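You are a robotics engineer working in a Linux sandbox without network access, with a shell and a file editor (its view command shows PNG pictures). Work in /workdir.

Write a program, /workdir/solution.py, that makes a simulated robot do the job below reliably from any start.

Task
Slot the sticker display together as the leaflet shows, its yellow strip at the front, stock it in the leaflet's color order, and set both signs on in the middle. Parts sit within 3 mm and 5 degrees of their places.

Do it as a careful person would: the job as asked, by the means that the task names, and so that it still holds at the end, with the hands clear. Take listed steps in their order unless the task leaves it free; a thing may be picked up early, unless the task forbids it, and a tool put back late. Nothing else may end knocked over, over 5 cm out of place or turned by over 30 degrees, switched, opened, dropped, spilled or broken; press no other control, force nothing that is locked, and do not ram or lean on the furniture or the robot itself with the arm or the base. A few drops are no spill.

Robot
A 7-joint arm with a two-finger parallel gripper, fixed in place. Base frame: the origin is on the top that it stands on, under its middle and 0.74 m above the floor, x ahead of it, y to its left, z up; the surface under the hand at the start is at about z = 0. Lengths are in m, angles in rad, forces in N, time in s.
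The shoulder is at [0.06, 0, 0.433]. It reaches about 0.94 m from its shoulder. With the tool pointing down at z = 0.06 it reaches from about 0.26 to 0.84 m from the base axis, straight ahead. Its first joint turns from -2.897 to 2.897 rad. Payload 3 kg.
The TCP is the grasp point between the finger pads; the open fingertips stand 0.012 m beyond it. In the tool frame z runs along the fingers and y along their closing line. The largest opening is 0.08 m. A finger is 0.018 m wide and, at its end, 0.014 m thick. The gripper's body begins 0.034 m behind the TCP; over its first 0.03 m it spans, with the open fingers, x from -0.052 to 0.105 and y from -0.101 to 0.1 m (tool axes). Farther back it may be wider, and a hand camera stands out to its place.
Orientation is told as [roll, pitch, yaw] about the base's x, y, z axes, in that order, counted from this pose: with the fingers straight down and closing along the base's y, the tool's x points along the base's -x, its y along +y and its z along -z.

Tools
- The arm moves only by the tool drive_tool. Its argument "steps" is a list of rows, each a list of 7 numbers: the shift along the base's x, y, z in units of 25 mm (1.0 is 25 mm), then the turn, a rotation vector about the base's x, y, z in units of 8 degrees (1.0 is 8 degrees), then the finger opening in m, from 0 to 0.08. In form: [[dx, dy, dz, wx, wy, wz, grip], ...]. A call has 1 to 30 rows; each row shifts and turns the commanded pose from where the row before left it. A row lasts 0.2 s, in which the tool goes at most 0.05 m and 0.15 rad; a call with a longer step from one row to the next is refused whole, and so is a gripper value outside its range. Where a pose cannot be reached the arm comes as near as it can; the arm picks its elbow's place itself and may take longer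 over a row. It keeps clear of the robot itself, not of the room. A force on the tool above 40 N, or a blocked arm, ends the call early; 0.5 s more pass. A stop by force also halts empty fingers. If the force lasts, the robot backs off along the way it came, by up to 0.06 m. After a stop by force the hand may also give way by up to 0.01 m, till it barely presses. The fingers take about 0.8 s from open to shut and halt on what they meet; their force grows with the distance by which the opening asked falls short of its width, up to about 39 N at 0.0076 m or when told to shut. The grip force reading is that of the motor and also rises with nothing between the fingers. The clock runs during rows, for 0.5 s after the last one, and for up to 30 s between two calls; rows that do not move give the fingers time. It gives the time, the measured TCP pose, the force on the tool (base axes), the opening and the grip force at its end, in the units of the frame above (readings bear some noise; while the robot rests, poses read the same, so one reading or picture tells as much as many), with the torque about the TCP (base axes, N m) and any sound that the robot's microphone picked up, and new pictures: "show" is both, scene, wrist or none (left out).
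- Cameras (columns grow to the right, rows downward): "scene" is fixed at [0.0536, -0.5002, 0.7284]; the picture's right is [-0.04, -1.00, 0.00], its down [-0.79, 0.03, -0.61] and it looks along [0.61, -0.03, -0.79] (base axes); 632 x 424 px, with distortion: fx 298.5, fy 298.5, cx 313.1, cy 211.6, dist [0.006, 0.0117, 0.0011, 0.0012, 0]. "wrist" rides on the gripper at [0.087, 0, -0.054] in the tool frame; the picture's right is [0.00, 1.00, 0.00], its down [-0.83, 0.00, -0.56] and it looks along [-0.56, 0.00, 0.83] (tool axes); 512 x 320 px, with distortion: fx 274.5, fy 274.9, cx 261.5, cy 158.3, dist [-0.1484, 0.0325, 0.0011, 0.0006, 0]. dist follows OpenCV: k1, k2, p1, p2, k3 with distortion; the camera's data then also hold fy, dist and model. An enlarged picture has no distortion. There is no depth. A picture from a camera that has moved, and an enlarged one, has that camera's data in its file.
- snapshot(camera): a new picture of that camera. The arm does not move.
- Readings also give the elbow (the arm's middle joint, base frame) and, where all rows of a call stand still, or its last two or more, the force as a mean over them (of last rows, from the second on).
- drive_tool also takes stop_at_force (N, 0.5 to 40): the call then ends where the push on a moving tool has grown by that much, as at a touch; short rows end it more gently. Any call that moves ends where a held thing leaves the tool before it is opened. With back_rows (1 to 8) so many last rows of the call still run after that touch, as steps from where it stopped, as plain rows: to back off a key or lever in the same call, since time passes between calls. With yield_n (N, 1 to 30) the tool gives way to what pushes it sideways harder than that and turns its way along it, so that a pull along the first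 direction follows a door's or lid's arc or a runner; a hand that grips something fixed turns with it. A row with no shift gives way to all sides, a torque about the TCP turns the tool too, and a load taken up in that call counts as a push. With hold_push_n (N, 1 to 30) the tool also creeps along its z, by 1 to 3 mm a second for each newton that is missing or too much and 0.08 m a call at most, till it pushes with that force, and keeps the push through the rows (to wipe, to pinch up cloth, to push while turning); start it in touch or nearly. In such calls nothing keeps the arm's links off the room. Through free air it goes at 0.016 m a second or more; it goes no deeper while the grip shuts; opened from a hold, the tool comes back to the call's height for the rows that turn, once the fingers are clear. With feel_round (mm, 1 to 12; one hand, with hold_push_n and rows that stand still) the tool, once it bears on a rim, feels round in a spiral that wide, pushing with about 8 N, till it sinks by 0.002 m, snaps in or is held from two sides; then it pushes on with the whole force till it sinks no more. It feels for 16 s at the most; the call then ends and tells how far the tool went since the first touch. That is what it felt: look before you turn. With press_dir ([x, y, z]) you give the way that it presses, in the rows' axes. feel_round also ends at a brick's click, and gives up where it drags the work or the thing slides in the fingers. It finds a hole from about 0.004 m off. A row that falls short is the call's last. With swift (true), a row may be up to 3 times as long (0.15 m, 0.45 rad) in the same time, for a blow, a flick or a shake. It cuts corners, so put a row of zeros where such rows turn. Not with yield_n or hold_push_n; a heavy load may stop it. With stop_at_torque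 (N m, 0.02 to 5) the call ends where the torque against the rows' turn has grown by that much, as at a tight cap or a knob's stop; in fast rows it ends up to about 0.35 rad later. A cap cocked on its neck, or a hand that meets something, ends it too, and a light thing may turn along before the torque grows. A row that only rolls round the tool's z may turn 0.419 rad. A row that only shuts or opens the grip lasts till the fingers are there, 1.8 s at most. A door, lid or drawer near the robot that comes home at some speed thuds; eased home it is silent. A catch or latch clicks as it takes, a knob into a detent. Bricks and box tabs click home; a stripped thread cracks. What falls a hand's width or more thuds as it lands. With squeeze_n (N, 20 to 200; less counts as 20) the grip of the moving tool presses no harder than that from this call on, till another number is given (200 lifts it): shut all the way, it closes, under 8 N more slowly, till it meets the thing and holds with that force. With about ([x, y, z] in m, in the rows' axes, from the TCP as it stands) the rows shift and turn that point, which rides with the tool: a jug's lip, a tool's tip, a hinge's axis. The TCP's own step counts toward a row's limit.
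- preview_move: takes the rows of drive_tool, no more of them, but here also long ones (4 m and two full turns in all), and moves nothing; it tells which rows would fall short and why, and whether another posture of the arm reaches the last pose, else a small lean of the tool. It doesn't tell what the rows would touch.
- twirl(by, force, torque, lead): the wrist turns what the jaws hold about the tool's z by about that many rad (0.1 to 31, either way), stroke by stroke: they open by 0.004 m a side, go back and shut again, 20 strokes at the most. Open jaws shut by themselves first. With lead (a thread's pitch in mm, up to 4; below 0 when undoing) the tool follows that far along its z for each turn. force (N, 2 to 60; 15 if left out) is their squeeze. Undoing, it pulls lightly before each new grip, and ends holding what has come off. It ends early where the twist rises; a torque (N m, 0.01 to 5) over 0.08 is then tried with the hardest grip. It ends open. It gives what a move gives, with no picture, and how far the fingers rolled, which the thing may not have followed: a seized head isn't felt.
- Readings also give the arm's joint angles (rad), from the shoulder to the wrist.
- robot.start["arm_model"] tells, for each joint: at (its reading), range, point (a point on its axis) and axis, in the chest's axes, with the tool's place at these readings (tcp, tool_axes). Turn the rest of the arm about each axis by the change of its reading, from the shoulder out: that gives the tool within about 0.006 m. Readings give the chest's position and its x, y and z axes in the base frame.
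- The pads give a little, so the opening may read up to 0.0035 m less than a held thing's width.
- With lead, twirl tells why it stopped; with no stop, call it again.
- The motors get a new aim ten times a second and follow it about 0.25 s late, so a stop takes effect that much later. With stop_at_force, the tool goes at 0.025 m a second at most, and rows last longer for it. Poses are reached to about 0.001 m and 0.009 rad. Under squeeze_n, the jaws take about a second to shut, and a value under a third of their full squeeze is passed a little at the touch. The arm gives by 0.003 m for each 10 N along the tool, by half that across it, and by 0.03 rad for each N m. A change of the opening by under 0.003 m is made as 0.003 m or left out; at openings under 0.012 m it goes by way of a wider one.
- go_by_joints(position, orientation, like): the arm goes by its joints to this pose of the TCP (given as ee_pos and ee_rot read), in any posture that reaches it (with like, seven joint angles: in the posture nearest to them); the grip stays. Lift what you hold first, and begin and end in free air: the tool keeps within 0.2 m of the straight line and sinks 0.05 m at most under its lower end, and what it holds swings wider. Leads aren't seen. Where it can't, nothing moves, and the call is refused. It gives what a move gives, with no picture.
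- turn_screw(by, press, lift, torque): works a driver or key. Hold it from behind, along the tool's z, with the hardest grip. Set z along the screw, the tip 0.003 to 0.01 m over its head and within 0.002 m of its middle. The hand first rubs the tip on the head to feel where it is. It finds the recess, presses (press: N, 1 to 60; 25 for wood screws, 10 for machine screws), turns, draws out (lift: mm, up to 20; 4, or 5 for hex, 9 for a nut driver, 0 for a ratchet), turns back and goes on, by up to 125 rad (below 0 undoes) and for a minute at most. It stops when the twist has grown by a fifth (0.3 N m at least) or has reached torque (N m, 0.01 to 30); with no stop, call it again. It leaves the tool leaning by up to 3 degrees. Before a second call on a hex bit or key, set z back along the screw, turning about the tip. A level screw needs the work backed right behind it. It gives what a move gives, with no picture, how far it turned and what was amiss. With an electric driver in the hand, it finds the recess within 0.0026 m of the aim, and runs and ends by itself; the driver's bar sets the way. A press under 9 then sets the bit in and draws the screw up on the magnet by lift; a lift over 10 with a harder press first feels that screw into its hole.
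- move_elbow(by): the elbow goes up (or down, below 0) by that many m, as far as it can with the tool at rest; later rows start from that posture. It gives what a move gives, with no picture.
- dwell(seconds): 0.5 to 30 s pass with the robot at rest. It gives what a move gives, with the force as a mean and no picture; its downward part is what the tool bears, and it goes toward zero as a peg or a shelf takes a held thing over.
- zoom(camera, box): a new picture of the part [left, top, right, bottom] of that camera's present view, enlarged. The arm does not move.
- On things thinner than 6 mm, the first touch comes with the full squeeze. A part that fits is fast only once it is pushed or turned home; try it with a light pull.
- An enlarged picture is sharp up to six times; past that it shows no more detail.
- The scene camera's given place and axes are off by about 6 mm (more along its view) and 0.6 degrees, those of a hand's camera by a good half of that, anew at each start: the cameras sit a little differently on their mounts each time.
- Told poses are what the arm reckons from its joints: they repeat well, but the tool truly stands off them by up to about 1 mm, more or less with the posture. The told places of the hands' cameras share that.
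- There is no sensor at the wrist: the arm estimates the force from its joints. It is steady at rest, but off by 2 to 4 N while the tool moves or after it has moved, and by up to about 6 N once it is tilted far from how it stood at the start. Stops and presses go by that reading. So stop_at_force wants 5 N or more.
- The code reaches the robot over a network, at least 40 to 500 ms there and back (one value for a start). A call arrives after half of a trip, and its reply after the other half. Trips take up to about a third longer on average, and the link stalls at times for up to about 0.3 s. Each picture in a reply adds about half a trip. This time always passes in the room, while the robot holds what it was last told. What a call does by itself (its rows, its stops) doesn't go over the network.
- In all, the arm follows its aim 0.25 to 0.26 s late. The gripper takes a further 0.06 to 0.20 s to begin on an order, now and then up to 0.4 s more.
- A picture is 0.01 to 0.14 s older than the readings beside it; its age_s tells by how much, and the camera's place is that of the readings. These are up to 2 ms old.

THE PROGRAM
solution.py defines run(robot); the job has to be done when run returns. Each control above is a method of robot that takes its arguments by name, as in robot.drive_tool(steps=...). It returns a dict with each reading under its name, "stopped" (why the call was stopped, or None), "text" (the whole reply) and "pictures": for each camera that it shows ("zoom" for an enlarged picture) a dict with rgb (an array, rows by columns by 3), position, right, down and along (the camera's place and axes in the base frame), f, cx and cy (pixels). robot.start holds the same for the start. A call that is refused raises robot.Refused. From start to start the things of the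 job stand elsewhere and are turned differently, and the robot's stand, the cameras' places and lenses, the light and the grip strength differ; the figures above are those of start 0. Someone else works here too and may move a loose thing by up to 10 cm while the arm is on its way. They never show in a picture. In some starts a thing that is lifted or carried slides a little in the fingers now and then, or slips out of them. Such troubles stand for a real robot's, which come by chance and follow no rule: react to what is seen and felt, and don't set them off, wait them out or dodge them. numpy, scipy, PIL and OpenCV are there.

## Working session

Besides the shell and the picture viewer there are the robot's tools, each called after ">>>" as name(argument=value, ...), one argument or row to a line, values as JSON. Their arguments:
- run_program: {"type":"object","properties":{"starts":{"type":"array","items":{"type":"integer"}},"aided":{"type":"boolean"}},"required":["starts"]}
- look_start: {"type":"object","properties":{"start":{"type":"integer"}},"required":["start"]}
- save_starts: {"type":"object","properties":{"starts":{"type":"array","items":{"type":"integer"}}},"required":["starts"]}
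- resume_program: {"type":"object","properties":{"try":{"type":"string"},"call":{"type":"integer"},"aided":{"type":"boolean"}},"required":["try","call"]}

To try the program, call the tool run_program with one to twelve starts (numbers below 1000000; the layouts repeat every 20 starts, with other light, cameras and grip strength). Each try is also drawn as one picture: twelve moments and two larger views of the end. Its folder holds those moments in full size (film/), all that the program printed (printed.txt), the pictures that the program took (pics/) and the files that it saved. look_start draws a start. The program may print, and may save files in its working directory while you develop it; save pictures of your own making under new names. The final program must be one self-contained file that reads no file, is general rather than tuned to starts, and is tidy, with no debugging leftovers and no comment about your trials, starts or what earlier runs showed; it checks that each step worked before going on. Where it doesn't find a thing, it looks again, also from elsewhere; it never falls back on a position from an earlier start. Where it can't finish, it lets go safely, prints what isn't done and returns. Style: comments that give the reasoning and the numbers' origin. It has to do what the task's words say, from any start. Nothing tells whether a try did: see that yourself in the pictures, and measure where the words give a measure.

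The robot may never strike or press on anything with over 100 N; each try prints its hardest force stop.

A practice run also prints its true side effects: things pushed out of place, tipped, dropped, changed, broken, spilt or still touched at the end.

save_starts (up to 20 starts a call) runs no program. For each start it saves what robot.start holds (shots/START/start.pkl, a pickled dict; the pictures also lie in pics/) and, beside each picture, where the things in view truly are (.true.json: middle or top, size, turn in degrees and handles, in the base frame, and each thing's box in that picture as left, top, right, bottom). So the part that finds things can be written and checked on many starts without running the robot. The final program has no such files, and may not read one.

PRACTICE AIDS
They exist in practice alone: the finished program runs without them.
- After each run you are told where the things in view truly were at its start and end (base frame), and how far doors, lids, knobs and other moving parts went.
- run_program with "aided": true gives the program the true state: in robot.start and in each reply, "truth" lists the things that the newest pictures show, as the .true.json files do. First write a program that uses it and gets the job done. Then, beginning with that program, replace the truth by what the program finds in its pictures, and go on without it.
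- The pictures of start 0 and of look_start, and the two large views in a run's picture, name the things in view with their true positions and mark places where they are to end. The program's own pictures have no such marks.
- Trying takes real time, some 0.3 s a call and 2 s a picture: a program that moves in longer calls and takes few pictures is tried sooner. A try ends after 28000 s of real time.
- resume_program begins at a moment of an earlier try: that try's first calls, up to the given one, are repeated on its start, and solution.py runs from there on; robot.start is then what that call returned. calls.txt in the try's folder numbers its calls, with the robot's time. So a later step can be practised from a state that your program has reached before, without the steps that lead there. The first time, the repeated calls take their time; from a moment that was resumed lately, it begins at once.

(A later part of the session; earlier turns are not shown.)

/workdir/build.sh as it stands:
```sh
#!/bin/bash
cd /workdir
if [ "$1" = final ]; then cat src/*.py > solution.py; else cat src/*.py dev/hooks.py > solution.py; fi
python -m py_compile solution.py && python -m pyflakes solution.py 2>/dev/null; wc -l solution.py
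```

```bash
cd /workdir && cat dev/cfg.json && ./build.sh && ls runs | tail -5 && sed -n 1,60p src/60_job.py
```

```text
{"real": 4500, "scene": 1}
1898 solution.py
016_start0
016_start15
016_start2
016_start3
017_start3
# ----------------------------------------------------------------------------
# The job
# ----------------------------------------------------------------------------

SQUEEZE = 20        # N, the least that the gripper offers: the boxes are thin card
TOUCH = 6           # N; the force reading wanders by up to 4 while the arm moves
MOST_LEAN = 50 * DEG
PICK_ROOM = 0.0015  # the least clearance of the hand among loose things,
PUT_ROOM = 0.0005   # and at the display, where the part in the fingers guides it
SEATED = 0.004      # half the shortest way in (a slot's 8 mm): a part that touches lower than this is home
TIME_ALLOWED = 1800 # s, three times what the job takes

Plan = collections.namedtuple("Plan", "price grasp opening goal")


class Job(Bench):
    def __init__(self, robot):
        super().__init__(robot)
        self.structure, self.stock, (small, header) = frame_parts(), boxes(), signs()
        small.carrier, header.carrier = self.structure[4], self.structure[7]
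        self.sequence = self.structure + [small, *self.stock.values(), header]
        self.parts = list(self.sequence)

    # ---- keeping track

    def track(self, part, view, exactly=True):
        """Checks a resting part against a view. Returns whether it is there, or None if the view can't tell."""
        others, before = self.backdrop(part), part.pose
        if not view.shows(view.project(apply(part.pose, part.shape.corners))).any():
            return None
        match, seen = agreement(part, [view], others)
        if seen < 0.4:
            return None
        if match > 0.4 and not exactly:
            return True
        pivot = inverse(part.pose) @ frame(part.middle)
        if refine(part, [view], others, pivot, [0.002, 0.002, 0.0005, 0.004, 0.004, 0.03],
                  [0.008, 0.008, 0.001, 0.01, 0.01, 0.12]) > 1.15:
            return True
        part.pose = before
        return None if match > 0 else False

    def strayed(self, part, view):
        """Whether the view shows a patch of the part's colour that nothing accounts for, near its old place."""
        patch = Evidence(view, part.shape, self.backdrop()).votes[0] > 0.5
        pixels = np.argwhere(cv2.erode(patch.astype(np.uint8), np.ones((5, 5), np.uint8))[::2, ::2])[:, ::-1] * 2
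        return np.isfinite(within(part.middle, 0.13, self.floor)(view.on_level(pixels, self.level + 0.02))).sum() > 100

    def notice(self, view):
        """Checks the loose parts against a view: someone may have moved one, out of sight or into it."""
        for part in self.parts:
            if part.pose is None or part.placed or part is self.held:
                continue
            distance = np.linalg.norm((part.middle - self.arm.pose[:3, 3])[:2])
            there = self.track(part, view, distance < 0.13)
            if there is False:
                self.lose(part)
            elif there is None and distance < 0.25 and self.strayed(part, view):
                self.seek(part, [view], SURE, part.stances[:1])
        for part in self.parts:
```

>>> run_program(
  starts=[40,41,42,43,45,47,50,51,53,54,55,57],
  aided=true,
)

```text
start 40: the program ran to its end; ended at 888 s after 420 calls; force stops 0; side effects: none; picture: runs/018_start40/film.png
truly, at the start (base frame, m): low step middle [0.301, -0.219, 0.021], turned -133.0 degrees; high step middle [0.262, -0.191, 0.033], turned 45.0 degrees; stepped side middle [0.38, -0.112, 0.06], turned 45.0 degrees; stepped side middle [0.426, -0.066, 0.06], turned 45.0 degrees; slotted rail middle [0.463, -0.393, 0.02], turned 45.0 degrees; slotted rail middle [0.424, -0.354, 0.02], turned 45.0 degrees; slotted rail middle [0.385, -0.315, 0.02], turned 45.0 degrees; back panel middle [0.346, -0.276, 0.032], turned 45.0 degrees; red sticker box middle [0.717, 0.03, 0.041], turned 77.0 degrees; orange sticker box middle [0.675, -0.158, 0.041], turned 10.0 degrees; yellow sticker box middle [0.878, 0.017, 0.041], turned -80.0 degrees; green sticker box middle [0.583, -0.278, 0.041], turned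 -61.0 degrees; teal sticker box middle [0.865, 0.087, 0.041], turned 26.0 degrees; blue sticker box middle [0.774, -0.063, 0.041], turned -106.0 degrees; purple sticker box middle [0.803, -0.107, 0.041], turned 30.0 degrees; pink sticker box middle [0.643, 0.208, 0.041], turned 85.0 degrees
truly, at the end (base frame, m): stepped side middle [0.609, -0.078, 0.07], turned 45.0 degrees; stepped side middle [0.503, -0.183, 0.07], turned 45.0 degrees; slotted rail middle [0.548, -0.122, 0.086], turned 45.0 degrees; slotted rail middle [0.582, -0.157, 0.038], turned 45.0 degrees; slotted rail middle [0.564, -0.139, 0.062], turned 45.0 degrees; back panel middle [0.53, -0.105, 0.098], turned 45.0 degrees; red sticker box middle [0.539, -0.182, 0.059], turned 45.0 degrees; orange sticker box middle [0.573, -0.149, 0.059], turned 45.0 degrees; yellow sticker box middle [0.606, -0.114, 0.059], turned -135.0 degrees; green sticker box middle [0.521, -0.164, 0.083], turned 45.0 degrees; teal sticker box middle [0.554, -0.132, 0.083], turned 45.0 degrees; blue sticker box middle [0.589, -0.099, 0.083], turned -135.0 degrees; purple sticker box middle [0.505, -0.148, 0.107], turned 45.0 degrees; pink sticker box middle [0.538, -0.115, 0.107], turned 45.0 degrees; brown sticker box middle [0.572, -0.081, 0.107], turned 45.0 degrees; large sign middle [0.53, -0.105, 0.146], turned 45.0 degrees
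The display is built, stocked and signed.

start 41: the program ran to its end; ended at 30 s after 16 calls; force stops 0; side effects: none; picture: runs/018_start41/film.png
truly, at the start (base frame, m): low step middle [0.375, -0.163, 0.021], turned 45.0 degrees; high step middle [0.332, -0.12, 0.033], turned 45.0 degrees; stepped side middle [0.451, -0.041, 0.06], turned 45.0 degrees; stepped side middle [0.497, 0.005, 0.06], turned 45.0 degrees; slotted rail middle [0.534, -0.322, 0.02], turned 45.0 degrees; slotted rail middle [0.495, -0.283, 0.02], turned 45.0 degrees; slotted rail middle [0.456, -0.244, 0.02], turned 45.0 degrees; back panel middle [0.417, -0.205, 0.032], turned 45.0 degrees; red sticker box middle [0.726, 0.043, 0.041], turned 152.0 degrees; orange sticker box middle [0.841, -0.041, 0.041], turned 56.0 degrees; yellow sticker box middle [0.872, 0.168, 0.041], turned 149.0 degrees; green sticker box middle [0.87, 0.022, 0.041], turned -36.0 degrees; teal sticker box middle [0.91, 0.074, 0.041], turned 28.0 degrees; blue sticker box middle [0.695, 0.115, 0.041], turned 60.0 degrees; purple sticker box middle [0.823, 0.066, 0.041], turned 161.0 degrees; pink sticker box middle [0.779, 0.279, 0.041], turned -162.0 degrees
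truly, at the end (base frame, m): low step middle [0.375, -0.163, 0.021], turned 45.0 degrees; high step middle [0.332, -0.12, 0.033], turned 45.0 degrees; stepped side middle [0.451, -0.041, 0.06], turned 45.0 degrees; stepped side middle [0.497, 0.005, 0.06], turned 45.0 degrees; slotted rail middle [0.534, -0.322, 0.02], turned 45.0 degrees; slotted rail middle [0.495, -0.283, 0.02], turned 45.0 degrees; slotted rail middle [0.456, -0.244, 0.02], turned 45.0 degrees; back panel middle [0.417, -0.205, 0.032], turned 45.0 degrees; red sticker box middle [0.726, 0.043, 0.041], turned 152.0 degrees; orange sticker box middle [0.841, -0.041, 0.041], turned 56.0 degrees; yellow sticker box middle [0.872, 0.168, 0.041], turned 149.0 degrees; green sticker box middle [0.87, 0.022, 0.041], turned -36.0 degrees; teal sticker box middle [0.91, 0.074, 0.041], turned 28.0 degrees; blue sticker box middle [0.695, 0.115, 0.041], turned 60.0 degrees; purple sticker box middle [0.823, 0.066, 0.041], turned 161.0 degrees; pink sticker box middle [0.779, 0.279, 0.041], turned -162.0 degrees
Stopped: the base was not found.
Not in place: low step, high step, left side, right side, front rail, middle rail, rear rail, back panel, small sign, red box, orange box, yellow box, green box, teal box, blue box, purple box, pink box, brown box, header sign.

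start 42: the program ran to its end; ended at 677 s after 300 calls; force stops 0; side effects: none; picture: runs/018_start42/film.png
truly, at the start (base frame, m): low step middle [0.25, -0.18, 0.021], turned 0.0 degrees; high step middle [0.25, -0.12, 0.033], turned 0.0 degrees; stepped side middle [0.39, -0.148, 0.06], turned 0.0 degrees; stepped side middle [0.455, -0.148, 0.06], turned 0.0 degrees; slotted rail middle [0.25, -0.405, 0.02], turned 0.0 degrees; slotted rail middle [0.25, -0.35, 0.02], turned 0.0 degrees; slotted rail middle [0.25, -0.295, 0.02], turned 0.0 degrees; back panel middle [0.25, -0.24, 0.032], turned 0.0 degrees; red sticker box middle [0.464, -0.398, 0.041], turned 173.0 degrees; orange sticker box middle [0.763, -0.307, 0.041], turned 38.0 degrees; yellow sticker box middle [0.637, -0.438, 0.041], turned 118.0 degrees; green sticker box middle [0.544, -0.411, 0.041], turned 168.0 degrees; teal sticker box middle [0.863, -0.188, 0.041], turned 152.0 degrees; blue sticker box middle [0.674, -0.37, 0.041], turned -143.0 degrees; purple sticker box middle [0.495, -0.129, 0.041], turned 161.0 degrees; pink sticker box middle [0.73, -0.183, 0.041], turned -18.0 degrees
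truly, at the end (base frame, m): stepped side middle [0.576, -0.286, 0.07], turned 0.0 degrees; stepped side middle [0.426, -0.285, 0.07], turned 0.0 degrees; slotted rail middle [0.501, -0.298, 0.062], turned 0.0 degrees; slotted rail middle [0.501, -0.322, 0.038], turned 0.0 degrees; slotted rail middle [0.501, -0.273, 0.086], turned 0.0 degrees; back panel middle [0.501, -0.249, 0.098], turned 0.0 degrees; red sticker box middle [0.453, -0.31, 0.059], turned -180.0 degrees; orange sticker box middle [0.501, -0.309, 0.059], turned 0.0 degrees; yellow sticker box middle [0.548, -0.31, 0.059], turned -180.0 degrees; green sticker box middle [0.453, -0.286, 0.083], turned 179.0 degrees; teal sticker box middle [0.501, -0.285, 0.083], turned 0.0 degrees; blue sticker box middle [0.548, -0.285, 0.083], turned 180.0 degrees; purple sticker box middle [0.453, -0.261, 0.107], turned 180.0 degrees; pink sticker box middle [0.5, -0.261, 0.107], turned 180.0 degrees; brown sticker box middle [0.548, -0.262, 0.107], turned 0.0 degrees; large sign middle [0.502, -0.249, 0.146], turned 0.0 degrees
The small sign was given up: there is no way to grip the small sign.
The small sign was given up: there is no way to grip the small sign.
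Not in place: small sign.

start 43: the program ran to its end; ended at 627 s after 310 calls; force stops 0; side effects: none; picture: runs/018_start43/film.png
truly, at the start (base frame, m): low step middle [0.293, -0.274, 0.021], turned 45.0 degrees; high step middle [0.303, -0.163, 0.033], turned 42.0 degrees; stepped side middle [0.38, -0.112, 0.06], turned 45.0 degrees; stepped side middle [0.426, -0.066, 0.06], turned 45.0 degrees; slotted rail middle [0.463, -0.393, 0.02], turned 45.0 degrees; slotted rail middle [0.424, -0.354, 0.02], turned 45.0 degrees; slotted rail middle [0.385, -0.315, 0.02], turned 45.0 degrees; back panel middle [0.346, -0.276, 0.032], turned 45.0 degrees; red sticker box middle [0.694, 0.064, 0.041], turned -32.0 degrees; orange sticker box middle [0.709, -0.136, 0.041], turned 142.0 degrees; yellow sticker box middle [0.702, -0.189, 0.041], turned 137.0 degrees; green sticker box middle [0.666, -0.222, 0.041], turned -14.0 degrees; teal sticker box middle [0.853, 0.076, 0.041], turned -142.0 degrees; blue sticker box middle [0.826, 0.129, 0.041], turned -34.0 degrees; purple sticker box middle [0.686, 0.238, 0.041], turned -97.0 degrees; pink sticker box middle [0.909, 0.038, 0.041], turned -151.0 degrees
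truly, at the end (base frame, m): stepped side middle [0.608, -0.078, 0.07], turned 45.0 degrees; stepped side middle [0.503, -0.184, 0.07], turned 45.0 degrees; slotted rail middle [0.547, -0.122, 0.086], turned 45.0 degrees; slotted rail middle [0.581, -0.157, 0.038], turned 45.0 degrees; slotted rail middle [0.564, -0.139, 0.062], turned 45.0 degrees; back panel middle [0.53, -0.105, 0.098], turned 45.0 degrees; red sticker box middle [0.538, -0.182, 0.059], turned -135.0 degrees; orange sticker box middle [0.571, -0.148, 0.059], turned -135.0 degrees; yellow sticker box middle [0.605, -0.113, 0.059], turned 45.0 degrees; green sticker box middle [0.522, -0.165, 0.083], turned 45.0 degrees; teal sticker box middle [0.555, -0.132, 0.083], turned -135.0 degrees; blue sticker box middle [0.588, -0.097, 0.083], turned -135.0 degrees; purple sticker box middle [0.504, -0.147, 0.107], turned -135.0 degrees; pink sticker box middle [0.539, -0.114, 0.107], turned -134.0 degrees; brown sticker box middle [0.571, -0.079, 0.107], turned -135.0 degrees; large sign middle [0.53, -0.105, 0.146], turned 46.0 degrees
The display is built, stocked and signed.

start 45: the program ran to its end; ended at 567 s after 311 calls; force stops 0; side effects: none; picture: runs/018_start45/film.png
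truly, at the start (base frame, m): low step middle [0.356, -0.076, 0.021], turned 43.0 degrees; high step middle [0.262, -0.049, 0.033], turned 45.0 degrees; stepped side middle [0.38, 0.03, 0.06], turned 45.0 degrees; stepped side middle [0.426, 0.076, 0.06], turned 45.0 degrees; slotted rail middle [0.463, -0.251, 0.02], turned 45.0 degrees; slotted rail middle [0.424, -0.212, 0.02], turned 45.0 degrees; slotted rail middle [0.385, -0.173, 0.02], turned 45.0 degrees; back panel middle [0.346, -0.134, 0.032], turned 45.0 degrees; red sticker box middle [0.727, -0.017, 0.041], turned -109.0 degrees; orange sticker box middle [0.782, 0.148, 0.041], turned 120.0 degrees; yellow sticker box middle [0.73, 0.188, 0.041], turned 6.0 degrees; green sticker box middle [0.833, 0.088, 0.041], turned -135.0 degrees; teal sticker box middle [0.74, 0.32, 0.041], turned -140.0 degrees; blue sticker box middle [0.446, 0.128, 0.041], turned -49.0 degrees; purple sticker box middle [0.719, 0.261, 0.041], turned -26.0 degrees; pink sticker box middle [0.834, 0.202, 0.041], turned -129.0 degrees
truly, at the end (base frame, m): high step middle [0.54, 0.026, 0.051], turned 45.0 degrees; stepped side middle [0.608, 0.064, 0.07], turned 45.0 degrees; stepped side middle [0.502, -0.042, 0.07], turned 45.0 degrees; slotted rail middle [0.563, 0.002, 0.062], turned 45.0 degrees; slotted rail middle [0.581, -0.015, 0.038], turned 45.0 degrees; slotted rail middle [0.546, 0.019, 0.086], turned 45.0 degrees; back panel middle [0.529, 0.037, 0.098], turned 45.0 degrees; red sticker box middle [0.538, -0.041, 0.059], turned -135.0 degrees; orange sticker box middle [0.571, -0.006, 0.059], turned 45.0 degrees; yellow sticker box middle [0.606, 0.028, 0.059], turned 45.0 degrees; green sticker box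 middle [0.521, -0.023, 0.083], turned -135.0 degrees; teal sticker box middle [0.555, 0.01, 0.083], turned -135.0 degrees; blue sticker box middle [0.587, 0.043, 0.083], turned -135.0 degrees; purple sticker box middle [0.504, -0.007, 0.107], turned 45.0 degrees; pink sticker box middle [0.538, 0.028, 0.107], turned -135.0 degrees; brown sticker box middle [0.571, 0.061, 0.107], turned 44.0 degrees
The display is built, stocked and signed.

start 47: the program ran to its end; ended at 764 s after 419 calls; force stops 0; side effects: none; picture: runs/018_start47/film.png
truly, at the start (base frame, m): low step middle [0.259, -0.146, 0.021], turned 40.0 degrees; high step middle [0.262, -0.049, 0.033], turned 45.0 degrees; stepped side middle [0.38, 0.03, 0.06], turned 45.0 degrees; stepped side middle [0.426, 0.076, 0.06], turned 45.0 degrees; slotted rail middle [0.463, -0.251, 0.02], turned 45.0 degrees; slotted rail middle [0.424, -0.212, 0.02], turned 45.0 degrees; slotted rail middle [0.385, -0.173, 0.02], turned 45.0 degrees; back panel middle [0.346, -0.134, 0.032], turned 45.0 degrees; red sticker box middle [0.802, 0.076, 0.041], turned -59.0 degrees; orange sticker box middle [0.845, 0.336, 0.023], turned 51.0 degrees; yellow sticker box middle [0.75, 0.143, 0.041], turned -163.0 degrees; green sticker box middle [0.719, 0.221, 0.041], turned 133.0 degrees; teal sticker box middle [0.907, 0.179, 0.041], turned 163.0 degrees; blue sticker box middle [0.49, 0.185, 0.041], turned 41.0 degrees; purple sticker box middle [0.624, 0.223, 0.041], turned 18.0 degrees; pink sticker box middle [0.764, 0.023, 0.041], turned -68.0 degrees
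truly, at the end (base frame, m): high step middle [0.54, 0.027, 0.051], turned 45.0 degrees; stepped side middle [0.609, 0.064, 0.07], turned 45.0 degrees; stepped side middle [0.503, -0.042, 0.07], turned 45.0 degrees; slotted rail middle [0.565, 0.002, 0.062], turned 45.0 degrees; slotted rail middle [0.583, -0.015, 0.038], turned 45.0 degrees; slotted rail middle [0.548, 0.019, 0.086], turned 45.0 degrees; back panel middle [0.53, 0.037, 0.098], turned 45.0 degrees; red sticker box middle [0.539, -0.039, 0.059], turned -135.0 degrees; orange sticker box middle [0.572, -0.007, 0.059], turned -135.0 degrees; yellow sticker box middle [0.607, 0.027, 0.059], turned -135.0 degrees; green sticker box middle [0.523, -0.023, 0.083], turned 45.0 degrees; teal sticker box middle [0.556, 0.01, 0.083], turned 45.0 degrees; blue sticker box middle [0.59, 0.045, 0.083], turned 44.0 degrees; purple sticker box middle [0.506, -0.007, 0.107], turned 45.0 degrees; pink sticker box middle [0.54, 0.028, 0.107], turned -135.0 degrees; brown sticker box middle [0.572, 0.061, 0.107], turned -135.0 degrees
The display is built, stocked and signed.

start 50: the program ran to its end; ended at 716 s after 343 calls; force stops 0; side effects: none; picture: runs/018_start50/film.png
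truly, at the start (base frame, m): low step middle [0.304, -0.233, 0.021], turned 45.0 degrees; high step middle [0.262, -0.191, 0.033], turned 45.0 degrees; stepped side middle [0.38, -0.112, 0.06], turned 45.0 degrees; stepped side middle [0.426, -0.066, 0.06], turned 45.0 degrees; slotted rail middle [0.463, -0.393, 0.02], turned 45.0 degrees; slotted rail middle [0.424, -0.354, 0.02], turned 45.0 degrees; slotted rail middle [0.385, -0.315, 0.02], turned 45.0 degrees; back panel middle [0.346, -0.276, 0.032], turned 45.0 degrees; red sticker box middle [0.704, -0.142, 0.041], turned 20.0 degrees; orange sticker box middle [0.725, 0.035, 0.041], turned 118.0 degrees; yellow sticker box middle [0.46, -0.053, 0.041], turned -27.0 degrees; green sticker box middle [0.465, 0.025, 0.041], turned 51.0 degrees; teal sticker box middle [0.843, 0.192, 0.009], turned 143.0 degrees; blue sticker box middle [0.813, -0.04, 0.041], turned -52.0 degrees; purple sticker box middle [0.75, -0.118, 0.041], turned -53.0 degrees; pink sticker box middle [0.863, 0.061, 0.041], turned 106.0 degrees
truly, at the end (base frame, m): low step middle [0.557, -0.133, 0.039], turned 45.0 degrees; high step middle [0.54, -0.115, 0.051], turned 45.0 degrees; stepped side middle [0.609, -0.079, 0.07], turned 45.0 degrees; stepped side middle [0.503, -0.184, 0.07], turned 45.0 degrees; slotted rail middle [0.564, -0.14, 0.062], turned 45.0 degrees; slotted rail middle [0.582, -0.157, 0.038], turned 45.0 degrees; slotted rail middle [0.547, -0.123, 0.086], turned 45.0 degrees; back panel middle [0.53, -0.105, 0.098], turned 45.0 degrees; red sticker box middle [0.538, -0.181, 0.059], turned 44.0 degrees; orange sticker box middle [0.572, -0.148, 0.059], turned 44.0 degrees; yellow sticker box middle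 [0.606, -0.115, 0.059], turned 44.0 degrees; green sticker box middle [0.523, -0.165, 0.083], turned 44.0 degrees; blue sticker box middle [0.59, -0.097, 0.083], turned -135.0 degrees; purple sticker box middle [0.505, -0.148, 0.107], turned -136.0 degrees; pink sticker box middle [0.538, -0.115, 0.107], turned 45.0 degrees; brown sticker box middle [0.573, -0.081, 0.107], turned 45.0 degrees
The teal box was given up: there is no way to grip the teal box.
The teal box was given up: there is no way to grip the teal box.
Not in place: teal box.

start 51: the program ran to its end; ended at 583 s after 343 calls; force stops 1, the hardest at 40 N; side effects: none; picture: runs/018_start51/film.png
truly, at the start (base frame, m): low step middle [0.375, -0.233, 0.021], turned 45.0 degrees; high step middle [0.332, -0.191, 0.033], turned 45.0 degrees; stepped side middle [0.451, -0.112, 0.06], turned 45.0 degrees; stepped side middle [0.497, -0.066, 0.06], turned 45.0 degrees; slotted rail middle [0.534, -0.393, 0.02], turned 45.0 degrees; slotted rail middle [0.495, -0.354, 0.02], turned 45.0 degrees; slotted rail middle [0.456, -0.315, 0.02], turned 45.0 degrees; back panel middle [0.417, -0.276, 0.032], turned 45.0 degrees; red sticker box middle [0.838, 0.256, 0.009], turned -56.0 degrees; orange sticker box middle [0.787, -0.081, 0.041], turned 7.0 degrees; yellow sticker box middle [0.718, -0.211, 0.041], turned 28.0 degrees; green sticker box middle [0.867, -0.058, 0.041], turned 61.0 degrees; teal sticker box middle [0.755, -0.154, 0.041], turned -84.0 degrees; blue sticker box middle [0.706, -0.006, 0.041], turned -178.0 degrees; purple sticker box middle [0.763, 0.21, 0.041], turned 143.0 degrees; pink sticker box middle [0.682, 0.182, 0.041], turned 113.0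 degrees
truly, at the end (base frame, m): low step middle [0.628, -0.134, 0.039], turned 45.0 degrees; high step middle [0.611, -0.116, 0.051], turned 45.0 degrees; stepped side middle [0.552, -0.25, 0.06], turned 45.0 degrees; stepped side middle [0.574, -0.185, 0.07], turned 45.0 degrees; slotted rail middle [0.534, -0.393, 0.02], turned 45.0 degrees; slotted rail middle [0.495, -0.354, 0.02], turned 45.0 degrees; slotted rail middle [0.456, -0.315, 0.02], turned 45.0 degrees; back panel middle [0.417, -0.276, 0.032], turned 45.0 degrees; red sticker box middle [0.838, 0.256, 0.009], turned -56.0 degrees; orange sticker box middle [0.787, -0.081, 0.041], turned 7.0 degrees; yellow sticker box middle [0.718, -0.211, 0.041], turned 28.0 degrees; green sticker box middle [0.867, -0.058, 0.041], turned 61.0 degrees; teal sticker box middle [0.755, -0.154, 0.041], turned -84.0 degrees; blue sticker box middle [0.707, -0.006, 0.041], turned -178.0 degrees; pink sticker box middle [0.682, 0.182, 0.041], turned 113.0 degrees; brown sticker box middle [0.661, 0.04, 0.041], turned 44.0 degrees
The right side was given up: the right side does not go in.
Not in place: right side, front rail, middle rail, rear rail, back panel, small sign, yellow box, orange box, red box, blue box, teal box, green box, brown box, pink box, purple box, header sign.

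start 53: the program ran to its end; ended at 584 s after 295 calls; force stops 0; side effects: none; picture: runs/018_start53/film.png
truly, at the start (base frame, m): low step middle [0.304, -0.233, 0.021], turned 45.0 degrees; high step middle [0.262, -0.191, 0.033], turned 45.0 degrees; stepped side middle [0.38, -0.112, 0.06], turned 45.0 degrees; stepped side middle [0.426, -0.066, 0.06], turned 45.0 degrees; slotted rail middle [0.463, -0.393, 0.02], turned 45.0 degrees; slotted rail middle [0.424, -0.354, 0.02], turned 45.0 degrees; slotted rail middle [0.385, -0.315, 0.02], turned 45.0 degrees; back panel middle [0.346, -0.276, 0.032], turned 45.0 degrees; red sticker box middle [0.606, -0.265, 0.041], turned 131.0 degrees; orange sticker box middle [0.813, 0.001, 0.041], turned 82.0 degrees; yellow sticker box middle [0.667, -0.046, 0.041], turned 61.0 degrees; green sticker box middle [0.708, 0.158, 0.041], turned 23.0 degrees; teal sticker box middle [0.612, 0.18, 0.041], turned -48.0 degrees; blue sticker box middle [0.627, 0.052, 0.041], turned -145.0 degrees; purple sticker box middle [0.819, 0.202, 0.009], turned -51.0 degrees; pink sticker box middle [0.728, -0.165, 0.041], turned 107.0 degrees
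truly, at the end (base frame, m): high step middle [0.539, -0.115, 0.051], turned 45.0 degrees; stepped side middle [0.608, -0.078, 0.07], turned 45.0 degrees; stepped side middle [0.502, -0.183, 0.07], turned 45.0 degrees; slotted rail middle [0.581, -0.157, 0.038], turned 45.0 degrees; slotted rail middle [0.563, -0.139, 0.062], turned 45.0 degrees; slotted rail middle [0.546, -0.122, 0.086], turned 45.0 degrees; back panel middle [0.529, -0.105, 0.098], turned 45.0 degrees; red sticker box middle [0.538, -0.182, 0.059], turned -135.0 degrees; orange sticker box middle [0.572, -0.148, 0.059], turned 45.0 degrees; yellow sticker box middle [0.607, -0.115, 0.059], turned 45.0 degrees; green sticker box middle [0.52, -0.165, 0.083], turned 45.0 degrees; teal sticker box middle [0.554, -0.131, 0.083], turned -135.0 degrees; blue sticker box middle [0.587, -0.097, 0.083], turned -135.0 degrees; pink sticker box middle [0.538, -0.114, 0.107], turned 45.0 degrees; brown sticker box middle [0.571, -0.082, 0.107], turned -135.0 degrees; large sign middle [0.529, -0.105, 0.146], turned 45.0 degrees
The purple box was given up: there is no way to grip the purple box.
The back panel was given up: there is no way to grip the back panel.
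Not in place: back panel, purple box.

start 54: the program ran to its end; ended at 609 s after 318 calls; force stops 0; side effects: none; picture: runs/018_start54/film.png
truly, at the start (base frame, m): low step middle [0.25, -0.13, 0.021], turned 0.0 degrees; high step middle [0.25, -0.07, 0.033], turned 0.0 degrees; stepped side middle [0.39, -0.098, 0.06], turned 0.0 degrees; stepped side middle [0.455, -0.098, 0.06], turned 0.0 degrees; slotted rail middle [0.25, -0.355, 0.02], turned 0.0 degrees; slotted rail middle [0.25, -0.3, 0.02], turned 0.0 degrees; slotted rail middle [0.25, -0.245, 0.02], turned 0.0 degrees; back panel middle [0.25, -0.19, 0.032], turned 0.0 degrees; red sticker box middle [0.87, -0.315, 0.041], turned -10.0 degrees; orange sticker box middle [0.735, -0.278, 0.041], turned 153.0 degrees; yellow sticker box middle [0.637, -0.107, 0.041], turned 153.0 degrees; green sticker box middle [0.749, -0.151, 0.041], turned -60.0 degrees; teal sticker box middle [0.837, -0.361, 0.041], turned -38.0 degrees; blue sticker box middle [0.627, -0.263, 0.041], turned 89.0 degrees; purple sticker box middle [0.746, -0.219, 0.041], turned -104.0 degrees; pink sticker box middle [0.682, -0.347, 0.041], turned -58.0 degrees
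truly, at the end (base frame, m): stepped side middle [0.575, -0.235, 0.07], turned 0.0 degrees; stepped side middle [0.426, -0.235, 0.07], turned 0.0 degrees; slotted rail middle [0.5, -0.223, 0.086], turned 0.0 degrees; slotted rail middle [0.5, -0.272, 0.038], turned 0.0 degrees; slotted rail middle [0.5, -0.247, 0.062], turned 0.0 degrees; back panel middle [0.501, -0.199, 0.098], turned 0.0 degrees; red sticker box middle [0.453, -0.26, 0.059], turned 0.0 degrees; orange sticker box middle [0.5, -0.259, 0.059], turned -180.0 degrees; yellow sticker box middle [0.548, -0.259, 0.059], turned -180.0 degrees; green sticker box middle [0.452, -0.235, 0.083], turned 0.0 degrees; teal sticker box middle [0.499, -0.236, 0.083], turned 0.0 degrees; blue sticker box middle [0.547, -0.236, 0.083], turned 180.0 degrees; purple sticker box middle [0.452, -0.211, 0.107], turned 180.0 degrees; pink sticker box middle [0.499, -0.212, 0.107], turned 0.0 degrees; brown sticker box middle [0.546, -0.212, 0.107], turned -180.0 degrees; large sign middle [0.499, -0.199, 0.146], turned 0.0 degrees
The display is built, stocked and signed.

start 55: the program ran to its end; ended at 613 s after 314 calls; force stops 0; side effects: none; picture: runs/018_start55/film.png
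truly, at the start (base frame, m): low step middle [0.269, 0.085, 0.021], turned 45.0 degrees; high step middle [0.226, 0.127, 0.033], turned 45.0 degrees; stepped side middle [0.345, 0.206, 0.06], turned 45.0 degrees; stepped side middle [0.391, 0.252, 0.06], turned 45.0 degrees; slotted rail middle [0.428, -0.074, 0.02], turned 45.0 degrees; slotted rail middle [0.389, -0.035, 0.02], turned 45.0 degrees; slotted rail middle [0.35, 0.003, 0.02], turned 45.0 degrees; back panel middle [0.311, 0.042, 0.032], turned 45.0 degrees; red sticker box middle [0.585, 0.355, 0.041], turned -14.0 degrees; orange sticker box middle [0.677, 0.148, 0.041], turned 97.0 degrees; yellow sticker box middle [0.675, 0.537, 0.041], turned -43.0 degrees; green sticker box middle [0.82, 0.281, 0.041], turned 57.0 degrees; teal sticker box middle [0.512, 0.42, 0.041], turned 32.0 degrees; blue sticker box middle [0.682, 0.247, 0.041], turned 155.0 degrees; purple sticker box middle [0.62, 0.121, 0.041], turned -40.0 degrees; pink sticker box middle [0.743, 0.416, 0.041], turned 148.0 degrees
truly, at the end (base frame, m): high step middle [0.504, 0.203, 0.051], turned 45.0 degrees; stepped side middle [0.467, 0.134, 0.07], turned 45.0 degrees; stepped side middle [0.573, 0.24, 0.07], turned 45.0 degrees; slotted rail middle [0.529, 0.178, 0.062], turned 45.0 degrees; slotted rail middle [0.546, 0.161, 0.038], turned 45.0 degrees; slotted rail middle [0.511, 0.196, 0.086], turned 45.0 degrees; back panel middle [0.494, 0.213, 0.098], turned 45.0 degrees; red sticker box middle [0.503, 0.137, 0.059], turned -135.0 degrees; orange sticker box middle [0.677, 0.148, 0.041], turned 97.0 degrees; yellow sticker box middle [0.571, 0.203, 0.059], turned -135.0 degrees; green sticker box middle [0.487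, 0.153, 0.083], turned 45.0 degrees; teal sticker box middle [0.52, 0.186, 0.083], turned 45.0 degrees; blue sticker box middle [0.555, 0.22, 0.083], turned -135.0 degrees; purple sticker box middle [0.47, 0.17, 0.107], turned 45.0 degrees; pink sticker box middle [0.503, 0.204, 0.107], turned 45.0 degrees; brown sticker box middle [0.537, 0.17, 0.059], turned -135.0 degrees
The brown box was given up: there is no way to grip the brown box.
The brown box was given up: there is no way to grip the brown box.
Not in place: brown box.

start 57: the program ran to its end; ended at 644 s after 304 calls; force stops 0; side effects: none; picture: runs/018_start57/film.png
truly, at the start (base frame, m): low step middle [0.15, -0.28, 0.021], turned 0.0 degrees; high step middle [0.15, -0.22, 0.033], turned 0.0 degrees; stepped side middle [0.29, -0.248, 0.06], turned 0.0 degrees; stepped side middle [0.355, -0.248, 0.06], turned 0.0 degrees; slotted rail middle [0.15, -0.505, 0.02], turned 0.0 degrees; slotted rail middle [0.15, -0.45, 0.02], turned 0.0 degrees; slotted rail middle [0.15, -0.395, 0.02], turned 0.0 degrees; back panel middle [0.15, -0.34, 0.032], turned 0.0 degrees; red sticker box middle [0.621, -0.503, 0.041], turned 101.0 degrees; orange sticker box middle [0.723, -0.199, 0.041], turned 57.0 degrees; yellow sticker box middle [0.75, -0.28, 0.041], turned -96.0 degrees; green sticker box middle [0.635, -0.398, 0.041], turned 139.0 degrees; teal sticker box middle [0.719, -0.452, 0.041], turned 11.0 degrees; blue sticker box middle [0.54, -0.308, 0.041], turned -105.0 degrees; purple sticker box middle [0.554, -0.368, 0.041], turned 42.0 degrees; pink sticker box middle [0.591, -0.28, 0.041], turned 163.0 degrees
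truly, at the end (base frame, m): stepped side middle [0.325, -0.385, 0.07], turned 0.0 degrees; stepped side middle [0.475, -0.385, 0.07], turned 0.0 degrees; slotted rail middle [0.4, -0.373, 0.086], turned 0.0 degrees; slotted rail middle [0.4, -0.422, 0.038], turned 0.0 degrees; slotted rail middle [0.4, -0.397, 0.062], turned 0.0 degrees; back panel middle [0.4, -0.348, 0.098], turned 0.0 degrees; red sticker box middle [0.353, -0.41, 0.059], turned 180.0 degrees; orange sticker box middle [0.4, -0.409, 0.059], turned 0.0 degrees; yellow sticker box middle [0.447, -0.408, 0.059], turned -180.0 degrees; green sticker box middle [0.353, -0.386, 0.083], turned 180.0 degrees; teal sticker box middle [0.4, -0.386, 0.083], turned 0.0 degrees; blue sticker box middle [0.448, -0.384, 0.083], turned -180.0 degrees; purple sticker box middle [0.352, -0.362, 0.107], turned 0.0 degrees; pink sticker box middle [0.399, -0.361, 0.107], turned -180.0 degrees; brown sticker box middle [0.447, -0.361, 0.107], turned 178.0 degrees; large sign middle [0.399, -0.348, 0.146], turned 0.0 degrees
The display is built, stocked and signed.
```

```bash
cd /workdir
for k in 40 42 43 45 47 50 53 54 55 57; do echo "== $k $(tail -1 runs/018_start$k/log.txt)"; grep -E "TROUBLE|BAD|LOST|SOUND|STOPPED|seek|track|strayed|display False" runs/018_start$k/log.txt | cut -c1-150 | uniq -f2 | head -14; done
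```

```text
== 40 [420  888s] END real 4137
[188  409s] TROUBLE in insert : the small sign does not go in
== 42 [300  677s] END real 2683
[ 39  108s]   strayed? right side
[ 39  108s]   seek right side False False  TRUE-est (-1 -0 -1) tilt 0/0 yaw -0
[142  319s] TROUBLE in plan : there is no way to grip the small sign
== 43 [310  626s] END real 2643
== 45 [311  567s] END real 2412
[ 53  120s] STOPPED stopped in row 4: the arm was blocked; the commanded pose is now the measured one | time_s: 120.0 ee_pos: [0.2418, -0.0696, 0.0591
[ 53  120s] TROUBLE in move : the arm was stopped on its way (stopped in row 4: the arm was blocked; the commanded pose is now the measured one)
[273  498s] STOPPED stopped in row 1: the held thing left the tool; the commanded pose is now the measured one | time_s: 497.7 ee_pos: [0.7195, 0.2615
[273  498s]   LOST purple box
[273  498s] TROUBLE in move : it slipped out of the fingers
[278  508s]   seek purple box True (720.8 263.0 39.8)  TRUE-est (-3 -0 1) tilt 0/0 yaw -0
== 47 [419  764s] END real 3687
[279  520s] TROUBLE in insert : the teal box does not go in
[381  697s] TROUBLE in insert : the purple box does not go in
== 50 [343  716s] END real 3155
[ 27   80s]   strayed? middle rail
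[ 27   80s]   seek middle rail False False  TRUE-est (1 1 0) tilt 0/0 yaw -0
[ 29   85s] TROUBLE in move : the arm was stopped on its way (stopped in row 3: the force on the tool changed by as much as was asked; the commanded p
[ 33   91s]   track low step False merit 0.84 (-0.0 0.0 -0.0)(0.0 0.0 0.0)  TRUE-est (56 -22 0) tilt 0/0 yaw -2
[ 33   91s]   LOST low step
[ 33   91s]   strayed? middle rail
[ 33   91s]   seek middle rail False False  TRUE-est (1 1 0) tilt 0/0 yaw -0
[ 33   91s]   seek low step True (358.5 -212.3 21.7)  TRUE-est (1 1 -1) tilt 0/0 yaw 0
[239  496s] TROUBLE in plan : there is no way to grip the teal box
== 53 [295  584s] END real 2327
[142  287s]   inspect small sign BAD 1 merit 1.45 3.0 mm 2.2 deg (-0.0 -3.0 -2.2) 
[216  436s] STOPPED stopped in row 4: the held thing left the tool; the commanded pose is now the measured one | time_s: 435.9 ee_pos: [0.7072, 0.1585
[216  436s]   LOST green box
[216  436s] TROUBLE in move : it slipped out of the fingers
[220  441s]   seek green box True (706.0 158.5 39.3)  TRUE-est (0 -1 2) tilt 0/0 yaw -0
[259  514s] TROUBLE in plan : there is no way to grip the purple box
[284  554s]   inspect back panel BAD 2 merit 0.98 0.6 mm 0.3 deg (0.4 -0.3 0.2)  TRUE-est (-1 -1 -1) tilt 0/0 yaw -0
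[284  554s] TROUBLE in plan : there is no way to grip the back panel
== 54 [318  609s] END real 2440
[ 43  104s] STOPPED stopped in row 4: the arm was blocked; the commanded pose is now the measured one | time_s: 103.6 ee_pos: [0.2033, -0.0705, 0.0596
[ 43  104s] TROUBLE in move : the arm was stopped on its way (stopped in row 4: the arm was blocked; the commanded pose is now the measured one)
[ 49  113s] STOPPED stopped in row 5: the arm was blocked; the commanded pose is now the measured one | time_s: 113.4 ee_pos: [0.2041, -0.0699, 0.0574
[ 49  113s] TROUBLE in move : the arm was stopped on its way (stopped in row 5: the arm was blocked; the commanded pose is now the measured one)
[192  371s]   track brown box True merit 1.53 (2.9 -1.1 -1.5)(-0.2 -0.7 2.9) 
== 55 [314  613s] END real 2444
[172  333s]   strayed? header sign
[172  333s]   seek header sign False False 
[180  354s]   track brown box False merit -0.02 (0.0 -0.0 0.0)(0.0 0.0 -0.0) 
[180  354s]   LOST brown box
[180  354s]   seek brown box False False 
[187  375s]   seek brown box True (537.7 169.9 59.1) 
[252  501s] TROUBLE in plan : there is no way to grip the brown box
== 57 [304  644s] END real 2797
```

View /workdir/runs/018_start43/film.png

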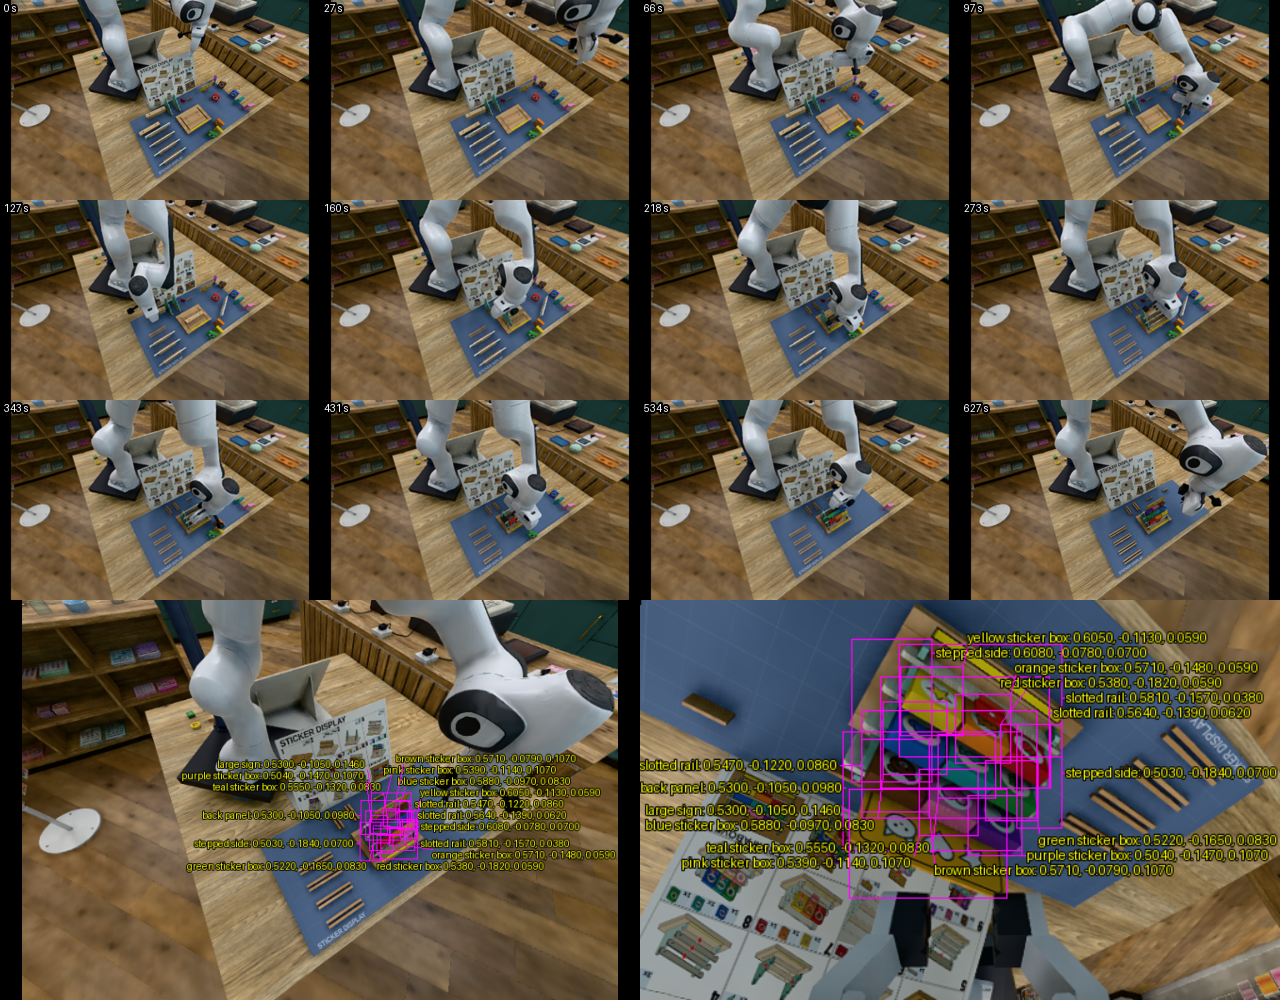

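```bash
cd /workdir && ls && wc -l src/*.py dev/*.py && cat dev/cfg.json
```

```text
__pycache__
build.sh
dev
pics
runs
shots
solution.py
src
start0
v
   260 src/10_geometry.py
   107 src/20_kit.py
   349 src/30_vision.py
   193 src/40_arm.py
   131 src/45_parts.py
   330 src/50_bench.py
   403 src/60_job.py
    87 dev/dims.py
    35 dev/ex1.py
    27 dev/ex2.py
    27 dev/ex3.py
   180 dev/geom_old.py
   125 dev/hooks.py
    48 dev/lib0.py
    12 dev/mont.py
    49 dev/off.py
    34 dev/util.py
    12 dev/vis.py
  2409 total
{"real": 4500, "scene": 1}
```

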